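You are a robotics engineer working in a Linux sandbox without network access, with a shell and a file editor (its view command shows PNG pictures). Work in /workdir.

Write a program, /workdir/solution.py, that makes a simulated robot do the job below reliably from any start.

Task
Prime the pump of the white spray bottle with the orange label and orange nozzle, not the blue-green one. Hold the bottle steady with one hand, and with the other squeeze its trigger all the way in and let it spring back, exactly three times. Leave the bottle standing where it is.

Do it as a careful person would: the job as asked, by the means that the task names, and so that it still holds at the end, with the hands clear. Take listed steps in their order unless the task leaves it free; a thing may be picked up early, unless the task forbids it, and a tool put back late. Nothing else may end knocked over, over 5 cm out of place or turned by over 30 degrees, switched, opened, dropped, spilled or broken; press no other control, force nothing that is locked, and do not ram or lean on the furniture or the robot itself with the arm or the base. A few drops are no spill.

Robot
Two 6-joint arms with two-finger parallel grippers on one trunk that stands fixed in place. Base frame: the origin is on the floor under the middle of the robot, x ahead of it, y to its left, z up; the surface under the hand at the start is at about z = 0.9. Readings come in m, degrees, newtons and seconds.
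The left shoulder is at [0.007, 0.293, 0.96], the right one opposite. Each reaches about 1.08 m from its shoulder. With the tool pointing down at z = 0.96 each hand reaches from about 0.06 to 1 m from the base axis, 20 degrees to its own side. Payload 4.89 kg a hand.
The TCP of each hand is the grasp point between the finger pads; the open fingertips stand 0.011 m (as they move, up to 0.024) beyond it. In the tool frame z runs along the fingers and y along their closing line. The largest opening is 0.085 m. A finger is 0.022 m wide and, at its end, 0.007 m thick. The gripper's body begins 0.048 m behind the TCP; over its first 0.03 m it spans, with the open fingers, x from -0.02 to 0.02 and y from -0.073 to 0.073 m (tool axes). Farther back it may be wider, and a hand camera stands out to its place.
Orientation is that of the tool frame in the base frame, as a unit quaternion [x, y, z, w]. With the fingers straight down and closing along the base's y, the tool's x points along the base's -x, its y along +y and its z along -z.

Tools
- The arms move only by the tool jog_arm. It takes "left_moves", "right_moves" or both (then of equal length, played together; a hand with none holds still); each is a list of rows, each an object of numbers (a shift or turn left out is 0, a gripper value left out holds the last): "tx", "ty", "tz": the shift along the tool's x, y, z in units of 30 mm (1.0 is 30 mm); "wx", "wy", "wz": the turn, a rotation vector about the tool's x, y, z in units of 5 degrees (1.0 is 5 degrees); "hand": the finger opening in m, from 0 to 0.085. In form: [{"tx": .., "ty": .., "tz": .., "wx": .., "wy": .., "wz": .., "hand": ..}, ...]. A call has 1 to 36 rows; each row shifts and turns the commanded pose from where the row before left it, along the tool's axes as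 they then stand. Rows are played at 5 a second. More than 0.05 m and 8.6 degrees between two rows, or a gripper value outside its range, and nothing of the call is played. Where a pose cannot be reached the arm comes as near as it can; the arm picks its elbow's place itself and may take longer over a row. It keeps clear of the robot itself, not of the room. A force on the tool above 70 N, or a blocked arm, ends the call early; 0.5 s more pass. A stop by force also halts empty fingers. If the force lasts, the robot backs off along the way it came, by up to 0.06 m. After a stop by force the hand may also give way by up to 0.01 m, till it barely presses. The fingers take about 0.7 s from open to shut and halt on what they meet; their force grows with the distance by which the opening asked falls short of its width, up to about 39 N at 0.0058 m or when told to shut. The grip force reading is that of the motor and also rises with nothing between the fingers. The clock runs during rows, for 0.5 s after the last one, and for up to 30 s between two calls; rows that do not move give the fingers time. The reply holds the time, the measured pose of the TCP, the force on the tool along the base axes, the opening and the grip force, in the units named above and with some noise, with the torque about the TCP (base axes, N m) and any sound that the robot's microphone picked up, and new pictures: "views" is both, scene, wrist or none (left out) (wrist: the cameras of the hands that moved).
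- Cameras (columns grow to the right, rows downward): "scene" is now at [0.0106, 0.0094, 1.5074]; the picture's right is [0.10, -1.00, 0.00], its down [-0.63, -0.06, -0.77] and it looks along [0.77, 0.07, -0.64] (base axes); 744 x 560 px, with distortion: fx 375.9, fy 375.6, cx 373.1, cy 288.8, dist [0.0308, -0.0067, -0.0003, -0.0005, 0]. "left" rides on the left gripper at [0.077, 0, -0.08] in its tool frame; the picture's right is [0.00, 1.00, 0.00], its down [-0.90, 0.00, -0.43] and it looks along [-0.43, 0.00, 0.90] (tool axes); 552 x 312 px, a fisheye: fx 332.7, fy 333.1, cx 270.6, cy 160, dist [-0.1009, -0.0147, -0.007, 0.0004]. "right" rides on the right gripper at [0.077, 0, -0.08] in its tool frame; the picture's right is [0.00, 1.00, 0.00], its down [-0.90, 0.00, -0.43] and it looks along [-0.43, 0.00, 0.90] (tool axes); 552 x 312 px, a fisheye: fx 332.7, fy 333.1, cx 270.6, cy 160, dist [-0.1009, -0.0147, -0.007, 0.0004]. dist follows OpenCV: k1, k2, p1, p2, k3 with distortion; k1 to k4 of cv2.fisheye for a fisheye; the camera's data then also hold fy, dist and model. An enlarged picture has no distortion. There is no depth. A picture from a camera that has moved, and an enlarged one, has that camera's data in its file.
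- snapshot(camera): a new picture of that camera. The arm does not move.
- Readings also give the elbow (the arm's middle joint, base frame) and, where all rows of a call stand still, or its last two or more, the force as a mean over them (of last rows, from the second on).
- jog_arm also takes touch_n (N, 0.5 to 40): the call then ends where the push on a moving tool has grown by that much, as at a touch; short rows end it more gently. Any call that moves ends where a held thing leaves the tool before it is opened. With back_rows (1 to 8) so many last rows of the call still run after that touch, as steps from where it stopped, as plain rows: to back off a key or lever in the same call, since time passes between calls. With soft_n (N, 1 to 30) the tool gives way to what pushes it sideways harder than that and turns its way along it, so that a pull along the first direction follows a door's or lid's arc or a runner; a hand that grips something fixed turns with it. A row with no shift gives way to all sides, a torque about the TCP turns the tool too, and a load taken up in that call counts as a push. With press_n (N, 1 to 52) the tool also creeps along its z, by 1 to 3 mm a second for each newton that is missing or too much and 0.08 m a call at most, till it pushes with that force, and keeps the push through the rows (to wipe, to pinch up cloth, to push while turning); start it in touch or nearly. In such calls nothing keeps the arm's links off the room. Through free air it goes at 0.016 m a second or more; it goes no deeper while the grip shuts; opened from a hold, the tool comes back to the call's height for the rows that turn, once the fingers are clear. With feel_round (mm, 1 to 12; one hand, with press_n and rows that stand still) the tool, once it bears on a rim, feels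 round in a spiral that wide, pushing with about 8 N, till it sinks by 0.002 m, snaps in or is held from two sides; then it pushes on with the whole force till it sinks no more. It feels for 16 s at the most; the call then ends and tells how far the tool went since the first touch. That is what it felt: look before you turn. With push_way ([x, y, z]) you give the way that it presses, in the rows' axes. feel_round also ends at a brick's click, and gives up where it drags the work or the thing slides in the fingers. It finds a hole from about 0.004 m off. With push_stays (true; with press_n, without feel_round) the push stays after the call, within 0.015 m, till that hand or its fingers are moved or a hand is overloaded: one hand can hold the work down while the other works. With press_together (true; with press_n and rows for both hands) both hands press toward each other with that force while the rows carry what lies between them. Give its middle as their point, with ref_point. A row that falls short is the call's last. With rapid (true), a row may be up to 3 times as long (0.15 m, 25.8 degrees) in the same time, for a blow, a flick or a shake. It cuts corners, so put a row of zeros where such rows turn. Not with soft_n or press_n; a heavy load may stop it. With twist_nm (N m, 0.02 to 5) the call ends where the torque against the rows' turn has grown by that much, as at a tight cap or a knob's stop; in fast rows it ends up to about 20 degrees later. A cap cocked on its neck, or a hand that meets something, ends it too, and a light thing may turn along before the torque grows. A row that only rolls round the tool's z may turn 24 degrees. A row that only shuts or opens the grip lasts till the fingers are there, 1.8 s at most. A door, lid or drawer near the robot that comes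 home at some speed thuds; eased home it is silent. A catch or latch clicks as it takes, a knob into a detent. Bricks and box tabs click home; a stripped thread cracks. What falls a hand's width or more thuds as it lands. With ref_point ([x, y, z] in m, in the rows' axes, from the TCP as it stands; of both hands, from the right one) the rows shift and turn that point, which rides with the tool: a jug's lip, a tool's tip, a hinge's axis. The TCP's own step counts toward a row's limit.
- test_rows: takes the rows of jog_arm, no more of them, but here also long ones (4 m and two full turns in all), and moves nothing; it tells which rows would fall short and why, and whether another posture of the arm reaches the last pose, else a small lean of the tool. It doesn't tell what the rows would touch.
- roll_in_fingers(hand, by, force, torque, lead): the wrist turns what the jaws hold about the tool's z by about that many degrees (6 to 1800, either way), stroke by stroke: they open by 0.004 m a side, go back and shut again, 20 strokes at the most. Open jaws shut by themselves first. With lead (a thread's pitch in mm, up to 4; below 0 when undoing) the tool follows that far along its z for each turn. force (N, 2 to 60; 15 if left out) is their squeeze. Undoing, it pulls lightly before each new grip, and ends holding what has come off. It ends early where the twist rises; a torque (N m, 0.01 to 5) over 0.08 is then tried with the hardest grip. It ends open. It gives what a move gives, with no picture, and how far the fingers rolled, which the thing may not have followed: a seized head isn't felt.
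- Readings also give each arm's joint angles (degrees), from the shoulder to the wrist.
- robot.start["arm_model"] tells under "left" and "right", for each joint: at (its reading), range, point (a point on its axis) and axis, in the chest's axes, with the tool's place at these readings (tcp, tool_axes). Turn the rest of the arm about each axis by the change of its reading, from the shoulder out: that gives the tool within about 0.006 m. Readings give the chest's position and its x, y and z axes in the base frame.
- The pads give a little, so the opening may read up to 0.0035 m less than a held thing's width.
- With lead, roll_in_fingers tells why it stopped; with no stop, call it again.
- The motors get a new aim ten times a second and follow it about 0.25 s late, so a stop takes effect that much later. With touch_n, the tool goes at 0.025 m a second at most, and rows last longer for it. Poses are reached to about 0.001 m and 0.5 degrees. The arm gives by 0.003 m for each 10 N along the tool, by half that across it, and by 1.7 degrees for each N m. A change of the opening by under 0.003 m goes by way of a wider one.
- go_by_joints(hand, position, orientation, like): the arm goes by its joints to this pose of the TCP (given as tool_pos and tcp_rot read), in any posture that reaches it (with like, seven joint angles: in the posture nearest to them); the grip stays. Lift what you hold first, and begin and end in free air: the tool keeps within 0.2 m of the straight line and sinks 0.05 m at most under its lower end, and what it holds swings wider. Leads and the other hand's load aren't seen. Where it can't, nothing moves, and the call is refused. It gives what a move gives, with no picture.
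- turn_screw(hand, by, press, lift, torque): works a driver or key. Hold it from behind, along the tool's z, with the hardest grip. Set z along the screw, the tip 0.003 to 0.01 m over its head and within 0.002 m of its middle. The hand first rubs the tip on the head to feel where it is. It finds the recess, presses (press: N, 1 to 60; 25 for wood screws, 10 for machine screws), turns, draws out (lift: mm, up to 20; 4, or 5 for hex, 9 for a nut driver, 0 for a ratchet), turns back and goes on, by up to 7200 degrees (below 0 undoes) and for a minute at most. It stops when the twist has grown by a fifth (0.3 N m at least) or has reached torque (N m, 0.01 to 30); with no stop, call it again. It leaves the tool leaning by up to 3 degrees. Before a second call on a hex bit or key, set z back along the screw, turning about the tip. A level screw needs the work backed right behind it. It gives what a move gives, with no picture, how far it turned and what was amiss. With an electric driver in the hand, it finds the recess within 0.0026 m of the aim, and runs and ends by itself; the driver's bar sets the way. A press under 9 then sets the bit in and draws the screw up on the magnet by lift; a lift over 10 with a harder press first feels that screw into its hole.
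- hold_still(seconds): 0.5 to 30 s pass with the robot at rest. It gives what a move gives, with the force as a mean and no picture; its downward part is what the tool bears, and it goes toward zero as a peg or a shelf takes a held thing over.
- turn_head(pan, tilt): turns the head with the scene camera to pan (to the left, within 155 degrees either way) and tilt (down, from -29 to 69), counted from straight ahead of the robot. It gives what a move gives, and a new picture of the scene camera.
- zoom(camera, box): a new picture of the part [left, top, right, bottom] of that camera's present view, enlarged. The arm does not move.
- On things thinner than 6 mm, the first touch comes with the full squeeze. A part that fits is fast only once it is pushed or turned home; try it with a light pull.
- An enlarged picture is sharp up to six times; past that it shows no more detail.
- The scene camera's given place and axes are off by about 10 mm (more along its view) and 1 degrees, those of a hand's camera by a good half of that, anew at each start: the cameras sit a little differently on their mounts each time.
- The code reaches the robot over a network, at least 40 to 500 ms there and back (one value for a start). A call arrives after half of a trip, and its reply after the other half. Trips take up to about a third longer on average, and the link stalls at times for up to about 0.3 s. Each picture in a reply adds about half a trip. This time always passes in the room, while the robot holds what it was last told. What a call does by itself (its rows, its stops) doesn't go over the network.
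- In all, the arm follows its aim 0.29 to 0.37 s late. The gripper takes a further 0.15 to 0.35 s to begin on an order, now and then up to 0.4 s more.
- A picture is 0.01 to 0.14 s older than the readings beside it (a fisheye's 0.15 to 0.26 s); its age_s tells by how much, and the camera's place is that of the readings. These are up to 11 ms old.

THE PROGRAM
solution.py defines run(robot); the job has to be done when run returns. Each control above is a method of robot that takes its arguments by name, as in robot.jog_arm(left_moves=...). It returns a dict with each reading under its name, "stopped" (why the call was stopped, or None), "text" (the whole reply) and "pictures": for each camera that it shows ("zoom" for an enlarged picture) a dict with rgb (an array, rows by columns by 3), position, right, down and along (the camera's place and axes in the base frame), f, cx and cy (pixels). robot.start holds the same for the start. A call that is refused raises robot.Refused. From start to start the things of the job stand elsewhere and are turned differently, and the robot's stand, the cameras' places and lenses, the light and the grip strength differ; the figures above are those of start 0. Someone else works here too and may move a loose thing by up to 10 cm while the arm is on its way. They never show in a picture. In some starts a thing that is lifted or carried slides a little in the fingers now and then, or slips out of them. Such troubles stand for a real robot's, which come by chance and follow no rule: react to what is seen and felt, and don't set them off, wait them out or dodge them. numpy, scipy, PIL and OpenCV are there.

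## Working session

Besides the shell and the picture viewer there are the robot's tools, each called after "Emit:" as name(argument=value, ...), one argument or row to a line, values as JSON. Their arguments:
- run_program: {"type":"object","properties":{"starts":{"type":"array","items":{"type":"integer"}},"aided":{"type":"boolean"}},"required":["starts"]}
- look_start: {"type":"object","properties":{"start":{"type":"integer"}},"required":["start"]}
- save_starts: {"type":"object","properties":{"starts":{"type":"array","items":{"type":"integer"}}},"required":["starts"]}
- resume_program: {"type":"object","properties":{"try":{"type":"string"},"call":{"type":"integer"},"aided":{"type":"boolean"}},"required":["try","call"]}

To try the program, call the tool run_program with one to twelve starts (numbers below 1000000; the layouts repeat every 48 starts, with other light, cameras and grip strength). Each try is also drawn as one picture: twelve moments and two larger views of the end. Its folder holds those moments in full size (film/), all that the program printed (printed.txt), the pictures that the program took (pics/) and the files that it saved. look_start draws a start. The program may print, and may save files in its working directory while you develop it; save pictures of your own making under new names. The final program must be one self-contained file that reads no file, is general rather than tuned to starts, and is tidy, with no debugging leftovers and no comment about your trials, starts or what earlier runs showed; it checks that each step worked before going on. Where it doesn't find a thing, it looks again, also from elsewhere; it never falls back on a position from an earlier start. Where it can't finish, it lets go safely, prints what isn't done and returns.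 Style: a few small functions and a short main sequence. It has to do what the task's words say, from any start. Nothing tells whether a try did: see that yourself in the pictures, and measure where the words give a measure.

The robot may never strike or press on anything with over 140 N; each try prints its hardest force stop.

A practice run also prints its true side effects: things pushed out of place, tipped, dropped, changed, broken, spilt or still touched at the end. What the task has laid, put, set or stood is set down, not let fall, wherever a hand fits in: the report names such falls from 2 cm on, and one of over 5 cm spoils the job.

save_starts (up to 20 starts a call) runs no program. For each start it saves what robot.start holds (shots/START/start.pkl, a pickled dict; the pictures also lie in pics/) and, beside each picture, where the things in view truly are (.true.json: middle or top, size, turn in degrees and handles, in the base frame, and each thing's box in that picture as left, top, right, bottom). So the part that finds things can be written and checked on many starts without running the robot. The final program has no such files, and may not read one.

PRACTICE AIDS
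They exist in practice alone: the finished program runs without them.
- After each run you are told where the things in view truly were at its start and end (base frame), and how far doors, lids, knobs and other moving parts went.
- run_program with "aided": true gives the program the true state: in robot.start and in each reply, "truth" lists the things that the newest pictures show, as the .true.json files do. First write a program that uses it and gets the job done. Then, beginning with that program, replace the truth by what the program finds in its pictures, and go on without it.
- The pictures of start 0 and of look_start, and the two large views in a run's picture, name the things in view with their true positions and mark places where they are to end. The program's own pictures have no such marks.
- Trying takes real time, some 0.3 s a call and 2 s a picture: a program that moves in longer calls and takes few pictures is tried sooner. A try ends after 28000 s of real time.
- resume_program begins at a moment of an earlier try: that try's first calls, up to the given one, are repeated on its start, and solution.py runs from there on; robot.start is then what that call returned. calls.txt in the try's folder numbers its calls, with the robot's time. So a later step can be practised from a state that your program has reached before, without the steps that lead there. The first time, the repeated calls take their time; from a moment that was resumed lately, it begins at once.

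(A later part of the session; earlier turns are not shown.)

Emit:
run_program(
  starts=[42,43,44,45,46,47],
)

```text
start 42: the program ran to its end; ended at 111 s after 52 calls; force stops 0; side effects: none; picture: runs/022_start42/film.png
truly, at the start (base frame, m): degreasing spray middle [0.948, -0.176, 1.035], turned 95.0 degrees; degreasing spray trigger middle [0.952, -0.213, 1.125], turned to -0.0 degrees (shut 0.0, open 20.0); cable tie middle [0.745, -0.453, 0.902], turned -90.0 degrees; cable tie middle [0.766, -0.453, 0.902], turned -87.0 degrees; cardboard box middle [0.805, -0.285, 0.944], turned -95.0 degrees; cable tie middle [0.787, -0.453, 0.902], turned -84.0 degrees; jar lid middle [0.805, -0.11, 0.979], turned -90.0 degrees
truly, at the end (base frame, m): degreasing spray middle [0.954, -0.175, 1.035], turned 105.0 degrees; degreasing spray trigger middle [0.963, -0.21, 1.125], turned to -0.0 degrees (shut 0.0, open 20.0); jar lid middle [0.805, -0.11, 0.979], turned -90.0 degrees; cardboard box middle [0.805, -0.285, 0.944], turned -95.0 degrees; sample jar middle [0.805, -0.11, 0.941], turned -90.0 degrees; print button middle [0.913, 0.14, 0.976], slid to -0.0 (shut 0.0, open 0.002); cable tie middle [0.787, -0.453, 0.902], turned -84.0 degrees; cable tie middle [0.766, -0.453, 0.902], turned -87.0 degrees; cable tie middle [0.745, -0.453, 0.902], turned -90.0 degrees; printer lid middle [0.993, 0.17, 0.98], turned to -0.0 degrees (shut 0.0, open 105.0); label roll middle [1.025, 0.04, 0.929], turned -180.0 degrees; label printer middle [0.945, 0.17, 0.937], turned -90.0 degrees; right workbench drawer middle [0.853, -0.129, 0.778], slid to 0.0 (shut 0.0, open 0.415); top middle fixings cabinet drawer middle [1.21, -0.31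, 1.132], slid to 0.0 (shut 0.0, open 0.125); top right fixings cabinet drawer middle [1.21, -0.439, 1.132], slid to 0.0 (shut 0.0, open 0.125); top left fixings cabinet drawer middle [1.21, -0.181, 1.132], slid to 0.0 (shut 0.0, open 0.125)
truly, parts that move: degreasing spray trigger turns from 0 (shut) to 20 (open) degrees: -0 at the start, -0 to 20 on the way, -0 at the end; print button slides from 0 (shut) to 2 (open) mm: -0 at the start, -0 to -0 on the way, -0 at the end; printer lid turns from 0 (shut) to 105 (open) degrees: -0 at the start, -0 to -0 on the way, -0 at the end; right workbench drawer slides from 0 (shut) to 415 (open) mm: 0 at the start, 0 to 0 on the way, 0 at the end; top left fixings cabinet drawer slides from 0 (shut) to 125 (open) mm: 0 at the start, 0 to 0 on the way, 0 at the end; middle left fixings cabinet drawer slides from 0 (shut) to 125 (open) mm: 0 at the start, 0 to 0 on the way, 0 at the end; top middle fixings cabinet drawer slides from 0 (shut) to 125 (open) mm: 0 at the start, 0 to 0 on the way, 0 at the end; top right fixings cabinet drawer slides from 0 (shut) to 125 (open) mm: 0 at the start, 0 to 0 on the way, 0 at the end
Done: 3 full strokes, and the bottle stands in its place.

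start 43: the program ran to its end; ended at 122 s after 53 calls; force stops 0; side effects: none; picture: runs/022_start43/film.png
truly, at the start (base frame, m): degreasing spray middle [0.68, -0.101, 1.035], turned 142.0 degrees; degreasing spray trigger middle [0.709, -0.123, 1.125], turned to -0.0 degrees (shut 0.0, open 20.0); jar lid middle [0.755, -0.21, 0.979], turned -90.0 degrees; sample jar middle [0.755, -0.21, 0.941], turned -90.0 degrees; cardboard box middle [0.755, -0.385, 0.944], turned -95.0 degrees
truly, at the end (base frame, m): degreasing spray middle [0.681, -0.101, 1.035], turned 138.0 degrees; degreasing spray trigger middle [0.708, -0.126, 1.125], turned to -0.0 degrees (shut 0.0, open 20.0); jar lid middle [0.755, -0.21, 0.979], turned -90.0 degrees; sample jar middle [0.755, -0.21, 0.941], turned -90.0 degrees; cardboard box middle [0.755, -0.385, 0.944], turned -95.0 degrees; label printer middle [0.835, 0.07, 0.937], turned -90.0 degrees; printer lid middle [0.883, 0.07, 0.98], turned to -0.0 degrees (shut 0.0, open 105.0); cable tie middle [0.695, -0.553, 0.902], turned -90.0 degrees; ink pad middle [0.785, 0.25, 0.908], turned -90.0 degrees; cable tie middle [0.716, -0.553, 0.902], turned -87.0 degrees; cable tie middle [0.737, -0.553, 0.902], turned -84.0 degrees
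truly, parts that move: degreasing spray trigger turns from 0 (shut) to 20 (open) degrees: -0 at the start, -0 to 20 on the way, -0 at the end; printer lid turns from 0 (shut) to 105 (open) degrees: -0 at the start, -0 to -0 on the way, -0 at the end; right workbench drawer slides from 0 (shut) to 415 (open) mm: 0 at the start, 0 to 0 on the way, 0 at the end; print button slides from 0 (shut) to 2 (open) mm: -0 at the start, -0 to -0 on the way, -0 at the end
Done: 3 full strokes, and the bottle stands in its place.

start 44: the program ran to its end; ended at 124 s after 55 calls; force stops 0; side effects: none; picture: runs/022_start44/film.png
truly, at the start (base frame, m): degreasing spray middle [0.786, -0.034, 1.035], turned -6.0 degrees; degreasing spray trigger middle [0.749, -0.03, 1.125], turned to -0.0 degrees (shut 0.0, open 20.0); jar lid middle [0.755, -0.21, 0.979], turned -90.0 degrees; sample jar middle [0.755, -0.21, 0.941], turned -90.0 degrees; cardboard box middle [0.755, -0.385, 0.944], turned -95.0 degrees; print button middle [0.803, 0.04, 0.976], slid to -0.0 (shut 0.0, open 0.002); ink pad middle [0.785, 0.25, 0.908], turned -90.0 degrees
truly, at the end (base frame, m): degreasing spray middle [0.784, -0.033, 1.035], turned -10.0 degrees; degreasing spray trigger middle [0.748, -0.027, 1.125], turned to -0.0 degrees (shut 0.0, open 20.0); jar lid middle [0.755, -0.21, 0.979], turned -90.0 degrees; sample jar middle [0.755, -0.21, 0.941], turned -90.0 degrees; cardboard box middle [0.755, -0.385, 0.944], turned -95.0 degrees; print button middle [0.803, 0.04, 0.976], slid to -0.0 (shut 0.0, open 0.002); label roll middle [0.915, -0.06, 0.929], turned 180.0 degrees; label printer middle [0.835, 0.07, 0.937], turned -90.0 degrees;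 printer lid middle [0.883, 0.07, 0.98], turned to -0.0 degrees (shut 0.0, open 105.0); right workbench drawer middle [0.803, -0.229, 0.778], slid to 0.0 (shut 0.0, open 0.415); cable tie middle [0.737, -0.553, 0.902], turned -84.0 degrees; ink pad middle [0.785, 0.25, 0.908], turned -90.0 degrees; cable tie middle [0.716, -0.553, 0.902], turned -87.0 degrees; cable tie middle [0.695, -0.553, 0.902], turned -90.0 degrees; top left fixings cabinet drawer middle [1.16, -0.281, 1.132], slid to 0.0 (shut 0.0, open 0.125); middle left fixings cabinet drawer middle [1.16, -0.281, 1.035], slid to 0.0 (shut 0.0, open 0.125)
truly, parts that move: degreasing spray trigger turns from 0 (shut) to 20 (open) degrees: -0 at the start, -0 to 20 on the way, -0 at the end; print button slides from 0 (shut) to 2 (open) mm: -0 at the start, -0 to -0 on the way, -0 at the end; printer lid turns from 0 (shut) to 105 (open) degrees: -0 at the start, -0 to -0 on the way, -0 at the end; right workbench drawer slides from 0 (shut) to 415 (open) mm: 0 at the start, 0 to 0 on the way, 0 at the end; top left fixings cabinet drawer slides from 0 (shut) to 125 (open) mm: 0 at the start, 0 to 0 on the way, 0 at the end; middle left fixings cabinet drawer slides from 0 (shut) to 125 (open) mm: 0 at the start, 0 to 0 on the way, 0 at the end
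Done: 3 full strokes, and the bottle stands in its place.

start 45: the program ran to its end; ended at 134 s after 54 calls; force stops 0; side effects: none; picture: runs/022_start45/film.png
truly, at the start (base frame, m): degreasing spray middle [0.759, -0.002, 1.035], turned 157.0 degrees; degreasing spray trigger middle [0.793, -0.016, 1.125], turned to -0.0 degrees (shut 0.0, open 20.0); jar lid middle [0.755, -0.16, 0.979], turned -90.0 degrees; sample jar middle [0.755, -0.16, 0.941], turned -90.0 degrees; ink pad middle [0.785, 0.3, 0.908], turned -90.0 degrees; print button middle [0.867, 0.09, 0.976], slid to -0.0 (shut 0.0, open 0.002); cardboard box middle [0.755, -0.335, 0.944], turned -95.0 degrees; label printer middle [0.899, 0.12, 0.937], turned -90.0 degrees; printer lid middle [0.947, 0.12, 0.98], turned to -0.0 degrees (shut 0.0, open 105.0); lot card middle [0.735, 0.48, 0.9], turned -88.0 degrees; cable tie middle [0.695, -0.503, 0.902], turned -90.0 degrees; cable tie middle [0.716, -0.503, 0.902], turned -87.0 degrees
truly, at the end (base frame, m): degreasing spray middle [0.758, -0.004, 1.035], turned 150.0 degrees; degreasing spray trigger middle [0.79, -0.022, 1.125], turned to -0.0 degrees (shut 0.0, open 20.0); jar lid middle [0.755, -0.16, 0.979], turned -90.0 degrees; sample jar middle [0.755, -0.16, 0.941], turned -90.0 degrees; cardboard box middle [0.755, -0.335, 0.944], turned -95.0 degrees; print button middle [0.867, 0.09, 0.976], slid to -0.0 (shut 0.0, open 0.002); ink pad middle [0.785, 0.3, 0.908], turned -90.0 degrees; label printer middle [0.899, 0.12, 0.937], turned -90.0 degrees; printer lid middle [0.947, 0.12, 0.98], turned to -0.0 degrees (shut 0.0, open 105.0); cable tie middle [0.695, -0.503, 0.902], turned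 -90.0 degrees; cable tie middle [0.716, -0.503, 0.902], turned -87.0 degrees; cable tie middle [0.737, -0.503, 0.902], turned -84.0 degrees; right workbench drawer middle [0.803, -0.179, 0.778], slid to 0.0 (shut 0.0, open 0.415); label roll middle [0.979, -0.01, 0.929], turned -180.0 degrees
truly, parts that move: degreasing spray trigger turns from 0 (shut) to 20 (open) degrees: -0 at the start, -0 to 20 on the way, -0 at the end; print button slides from 0 (shut) to 2 (open) mm: -0 at the start, -0 to -0 on the way, -0 at the end; printer lid turns from 0 (shut) to 105 (open) degrees: -0 at the start, -0 to -0 on the way, -0 at the end; right workbench drawer slides from 0 (shut) to 415 (open) mm: 0 at the start, 0 to 0 on the way, 0 at the end
Done: 3 full strokes, and the bottle stands in its place.

start 46: the program ran to its end; ended at 119 s after 54 calls; force stops 0; side effects: none; picture: runs/022_start46/film.png
truly, at the start (base frame, m): degreasing spray middle [0.809, -0.057, 1.035], turned 150.0 degrees; degreasing spray trigger middle [0.841, -0.075, 1.125], turned to -0.0 degrees (shut 0.0, open 20.0); jar lid middle [0.755, -0.16, 0.979], turned -90.0 degrees; sample jar middle [0.755, -0.16, 0.941], turned -90.0 degrees; cardboard box middle [0.755, -0.335, 0.944], turned -95.0 degrees; ink pad middle [0.785, 0.3, 0.908], turned -90.0 degrees; print button middle [0.856, 0.09, 0.976], slid to -0.0 (shut 0.0, open 0.002); cable tie middle [0.695, -0.503, 0.902], turned -90.0 degrees; cable tie middle [0.716, -0.503, 0.902], turned -87.0 degrees
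truly, at the end (base frame, m): degreasing spray middle [0.81, -0.056, 1.035], turned 147.0 degrees; degreasing spray trigger middle [0.841, -0.076, 1.125], turned to -0.0 degrees (shut 0.0, open 20.0); jar lid middle [0.755, -0.16, 0.979], turned -90.0 degrees; sample jar middle [0.755, -0.16, 0.941], turned -90.0 degrees; cardboard box middle [0.755, -0.335, 0.944], turned -95.0 degrees; label printer middle [0.888, 0.12, 0.937], turned -90.0 degrees; printer lid middle [0.936, 0.12, 0.98], turned to -0.0 degrees (shut 0.0, open 105.0); ink pad middle [0.785, 0.3, 0.908], turned -90.0 degrees; cable tie middle [0.716, -0.503, 0.902], turned -87.0 degrees; cable tie middle [0.737, -0.503, 0.902], turned -84.0 degrees; cable tie middle [0.695, -0.503, 0.902], turned -90.0 degrees; right workbench drawer middle [0.803, -0.179, 0.778], slid to 0.0 (shut 0.0, open 0.415); label roll middle [0.968, -0.01, 0.929], turned 180.0 degrees; top left fixings cabinet drawer middle [1.16, -0.231, 1.132], slid to 0.0 (shut 0.0, open 0.125)
truly, parts that move: degreasing spray trigger turns from 0 (shut) to 20 (open) degrees: -0 at the start, -0 to 20 on the way, -0 at the end; print button slides from 0 (shut) to 2 (open) mm: -0 at the start, -0 to -0 on the way, -0 at the end; printer lid turns from 0 (shut) to 105 (open) degrees: -0 at the start, -0 to -0 on the way, -0 at the end; right workbench drawer slides from 0 (shut) to 415 (open) mm: 0 at the start, 0 to 0 on the way, 0 at the end; top left fixings cabinet drawer slides from 0 (shut) to 125 (open) mm: 0 at the start, 0 to 0 on the way, 0 at the end; middle left fixings cabinet drawer slides from 0 (shut) to 125 (open) mm: 0 at the start, 0 to 0 on the way, 0 at the end
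Done: 3 full strokes, and the bottle stands in its place.

start 47: the program ran to its end; ended at 119 s after 53 calls; force stops 0; side effects: none; picture: runs/022_start47/film.png
truly, at the start (base frame, m): degreasing spray middle [0.807, -0.125, 1.035], turned -116.0 degrees; degreasing spray trigger middle [0.823, -0.092, 1.125], turned to -0.0 degrees (shut 0.0, open 20.0); print button middle [0.753, 0.09, 0.976], slid to -0.0 (shut 0.0, open 0.002); label printer middle [0.785, 0.12, 0.937], turned -90.0 degrees; printer lid middle [0.833, 0.12, 0.98], turned to -0.0 degrees (shut 0.0, open 105.0); ink pad middle [0.735, 0.3, 0.908], turned -90.0 degrees; cardboard box middle [0.705, -0.335, 0.944], turned -95.0 degrees; jar lid middle [0.705, -0.16, 0.979], turned -90.0 degrees; cable tie middle [0.645, -0.503, 0.902], turned -90.0 degrees; cable tie middle [0.666, -0.503, 0.902], turned -87.0 degrees; cable tie middle [0.687, -0.503, 0.902], turned -84.0 degrees; sample jar middle [0.705, -0.16, 0.941], turned -90.0 degrees; label roll middle [0.865, -0.01, 0.929], turned -180.0 degrees; lot card middle [0.685, 0.48, 0.9], turned -88.0 degrees
truly, at the end (base frame, m): degreasing spray middle [0.809, -0.125, 1.035], turned -122.0 degrees; degreasing spray trigger middle [0.828, -0.094, 1.125], turned to -0.0 degrees (shut 0.0, open 20.0); jar lid middle [0.705, -0.16, 0.979], turned -90.0 degrees; print button middle [0.753, 0.09, 0.976], slid to -0.0 (shut 0.0, open 0.002); cardboard box middle [0.705, -0.335, 0.944], turned -95.0 degrees; sample jar middle [0.705, -0.16, 0.941], turned -90.0 degrees; printer lid middle [0.833, 0.12, 0.98], turned to -0.0 degrees (shut 0.0, open 105.0); label printer middle [0.785, 0.12, 0.937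], turned -90.0 degrees; label roll middle [0.835, 0.12, 0.937], turned 180.0 degrees; label roll middle [0.865, -0.01, 0.929], turned -180.0 degrees; cable tie middle [0.666, -0.503, 0.902], turned -87.0 degrees; cable tie middle [0.687, -0.503, 0.902], turned -84.0 degrees; cable tie middle [0.645, -0.503, 0.902], turned -90.0 degrees; right workbench drawer middle [0.753, -0.179, 0.778], slid to 0.0 (shut 0.0, open 0.415); ink pad middle [0.735, 0.3, 0.908], turned -90.0 degrees; top left fixings cabinet drawer middle [1.11, -0.231, 1.132], slid to 0.0 (shut 0.0, open 0.125)
truly, parts that move: degreasing spray trigger turns from 0 (shut) to 20 (open) degrees: -0 at the start, -0 to 20 on the way, -0 at the end; print button slides from 0 (shut) to 2 (open) mm: -0 at the start, -0 to -0 on the way, -0 at the end; printer lid turns from 0 (shut) to 105 (open) degrees: -0 at the start, -0 to -0 on the way, -0 at the end; right workbench drawer slides from 0 (shut) to 415 (open) mm: 0 at the start, 0 to 0 on the way, 0 at the end; top left fixings cabinet drawer slides from 0 (shut) to 125 (open) mm: 0 at the start, 0 to 0 on the way, 0 at the end; middle left fixings cabinet drawer slides from 0 (shut) to 125 (open) mm: 0 at the start, 0 to 0 on the way, 0 at the end; bottom left fixings cabinet drawer slides from 0 (shut) to 125 (open) mm: 0 at the start, 0 to 0 on the way, 0 at the end
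Done: 3 full strokes, and the bottle stands in its place.
```

View /workdir/runs/021_start37/film.png

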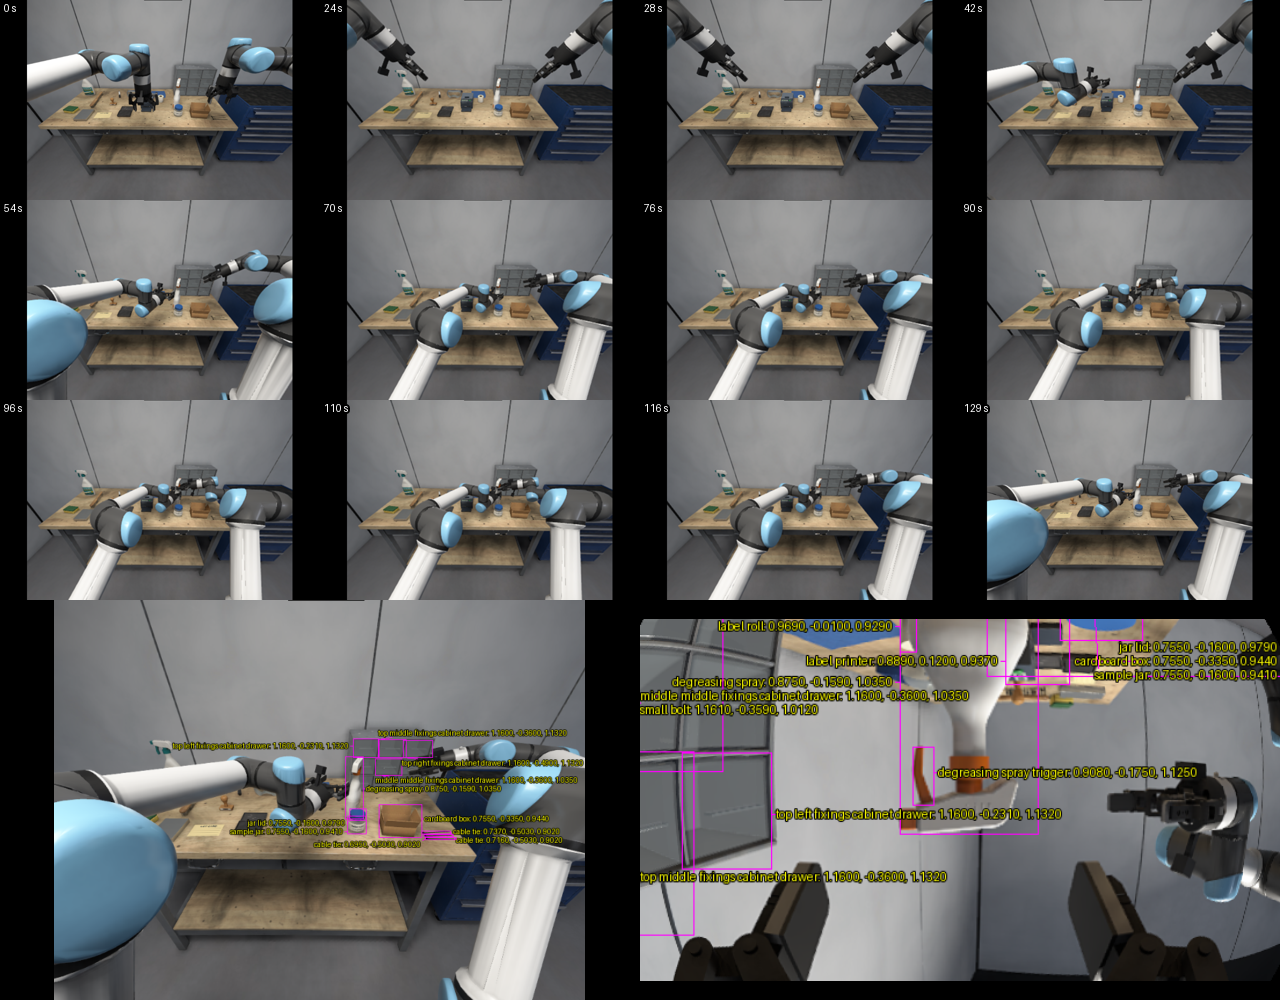

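View /workdir/runs/022_start42/film.png

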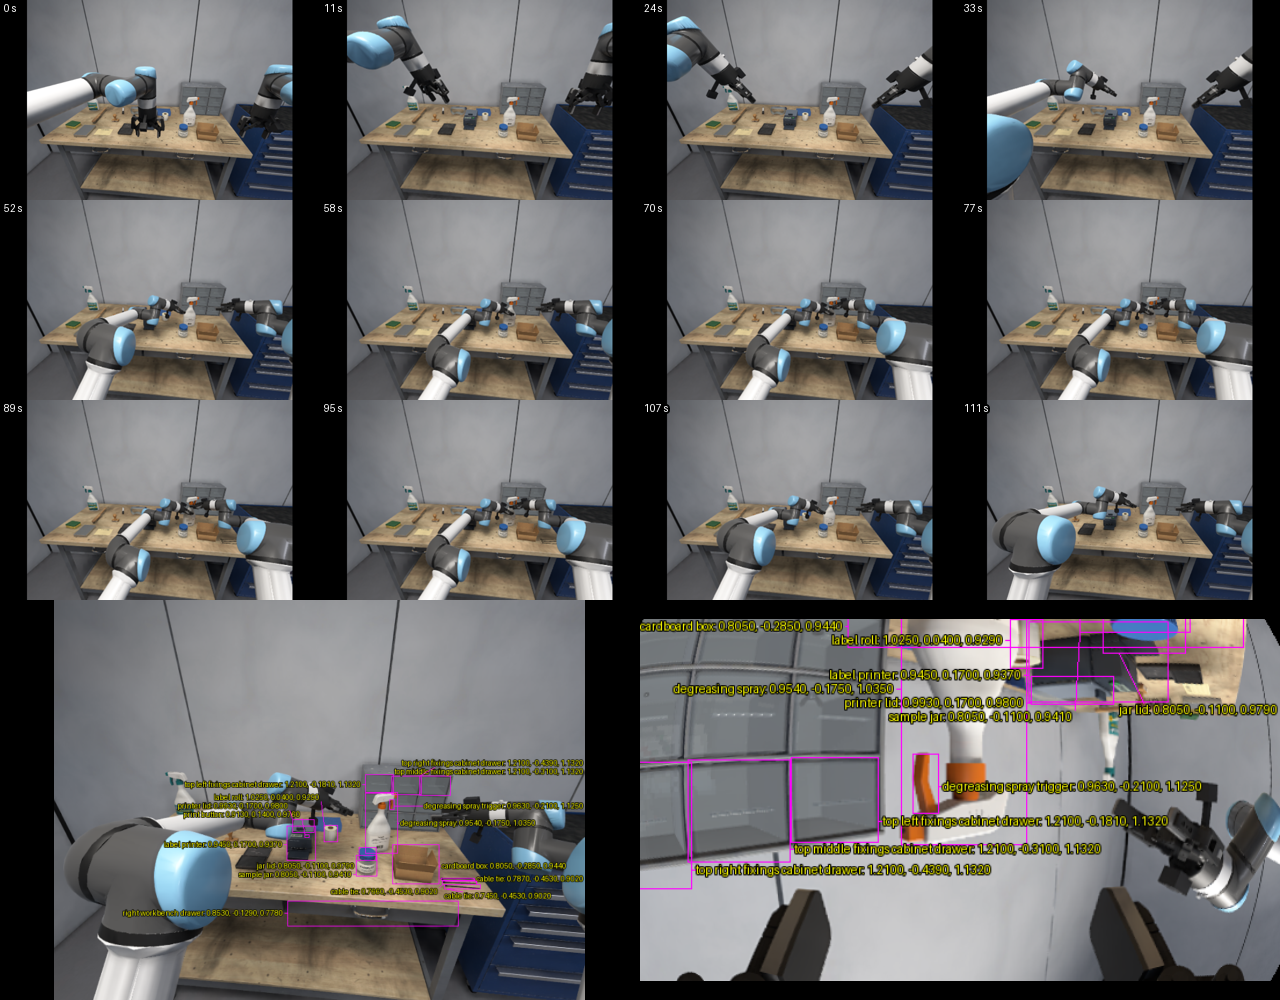

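```bash
cd /workdir && python - <<'EOF'
import glob,re
for d in sorted(glob.glob('runs/02[12]_start*')):
    L=[l.split() for l in open(d+'/calls.txt')]
    t=[float(l[1]) for l in L]; k=[l[3] for l in L]
    snaps=[i for i,x in enumerate(k) if x=='snapshot']
    a,b=snaps[-3],snaps[-2]
    print(d[5:], b-a-1, ' '.join('%.1f'%(t[i]-t[i-1]) for i in range(a+1,b)))
EOF
md5sum solution.py runs/021_start36/solution.py runs/022_start47/solution.py; grep -nE "open\(|truth|pickle|print\(" solution.py; wc -l solution.py
```

```text
021_start36 20 4.2 2.4 1.6 3.2 1.6 2.6 1.6 2.5 1.6 2.6 1.6 2.3 1.6 2.1 3.2 2.4 1.6 2.6 1.5 3.0
021_start37 20 4.2 2.5 1.6 3.4 1.6 2.6 1.7 2.8 1.7 2.6 1.6 3.8 1.6 3.1 3.4 3.1 1.6 2.6 1.8 2.9
021_start38 20 4.3 2.6 1.7 3.7 1.7 2.4 1.7 2.6 1.6 2.4 1.7 2.5 1.7 2.2 3.2 2.5 1.6 2.6 1.9 2.8
021_start39 20 4.2 2.4 1.7 2.3 1.5 2.6 1.7 2.8 1.7 2.4 1.6 2.4 1.7 2.2 3.2 2.4 1.6 2.7 1.8 2.8
021_start40 20 4.4 2.6 1.7 3.9 1.8 2.5 1.8 3.4 1.7 2.6 1.7 2.6 1.7 2.4 3.3 3.0 1.7 2.8 2.0 3.1
021_start41 20 4.1 2.4 1.6 2.4 1.6 2.4 1.6 2.4 1.6 2.6 1.6 2.8 1.6 2.2 3.2 2.8 1.6 2.6 1.8 2.8
022_start42 20 4.2 2.9 1.5 3.2 1.6 2.5 1.5 2.3 1.5 2.6 1.5 2.3 1.5 2.1 3.1 3.2 1.5 2.8 1.7 1.9
022_start43 20 4.4 2.7 1.8 3.7 1.8 2.5 1.7 3.4 1.7 2.5 1.7 2.5 1.7 2.3 3.3 2.6 1.7 2.7 1.9 2.9
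022_start44 20 4.2 2.6 1.7 2.8 1.6 2.6 1.7 2.8 1.6 2.4 1.6 2.5 1.7 2.2 3.2 2.4 1.6 2.8 1.7 2.8
022_start45 20 4.7 2.9 1.8 3.8 1.8 2.7 1.8 2.7 1.9 2.7 1.8 3.5 1.8 2.5 3.5 2.6 1.8 2.9 2.1 3.0
022_start46 20 4.2 2.4 1.6 3.3 1.7 2.8 1.6 2.4 1.6 2.4 1.7 2.4 1.7 2.2 3.2 2.8 1.6 2.6 1.8 2.8
022_start47 20 4.0 2.4 1.5 3.2 1.5 2.3 1.6 3.2 1.5 2.3 1.6 2.3 1.5 2.2 3.1 3.0 1.5 2.5 1.6 2.7
b018343b62e56148fc9082ebf7f3c30b  solution.py
b018343b62e56148fc9082ebf7f3c30b  runs/021_start36/solution.py
b018343b62e56148fc9082ebf7f3c30b  runs/022_start47/solution.py
609:            print(f"Beginning again: {trouble}.")
620:        print(f"Done: {STROKES} full strokes, and the bottle stands in its place.")
625:        print(f"Not finished: {trouble}. {rig.strokes} of the {STROKES} strokes were made.")
625 solution.py
```

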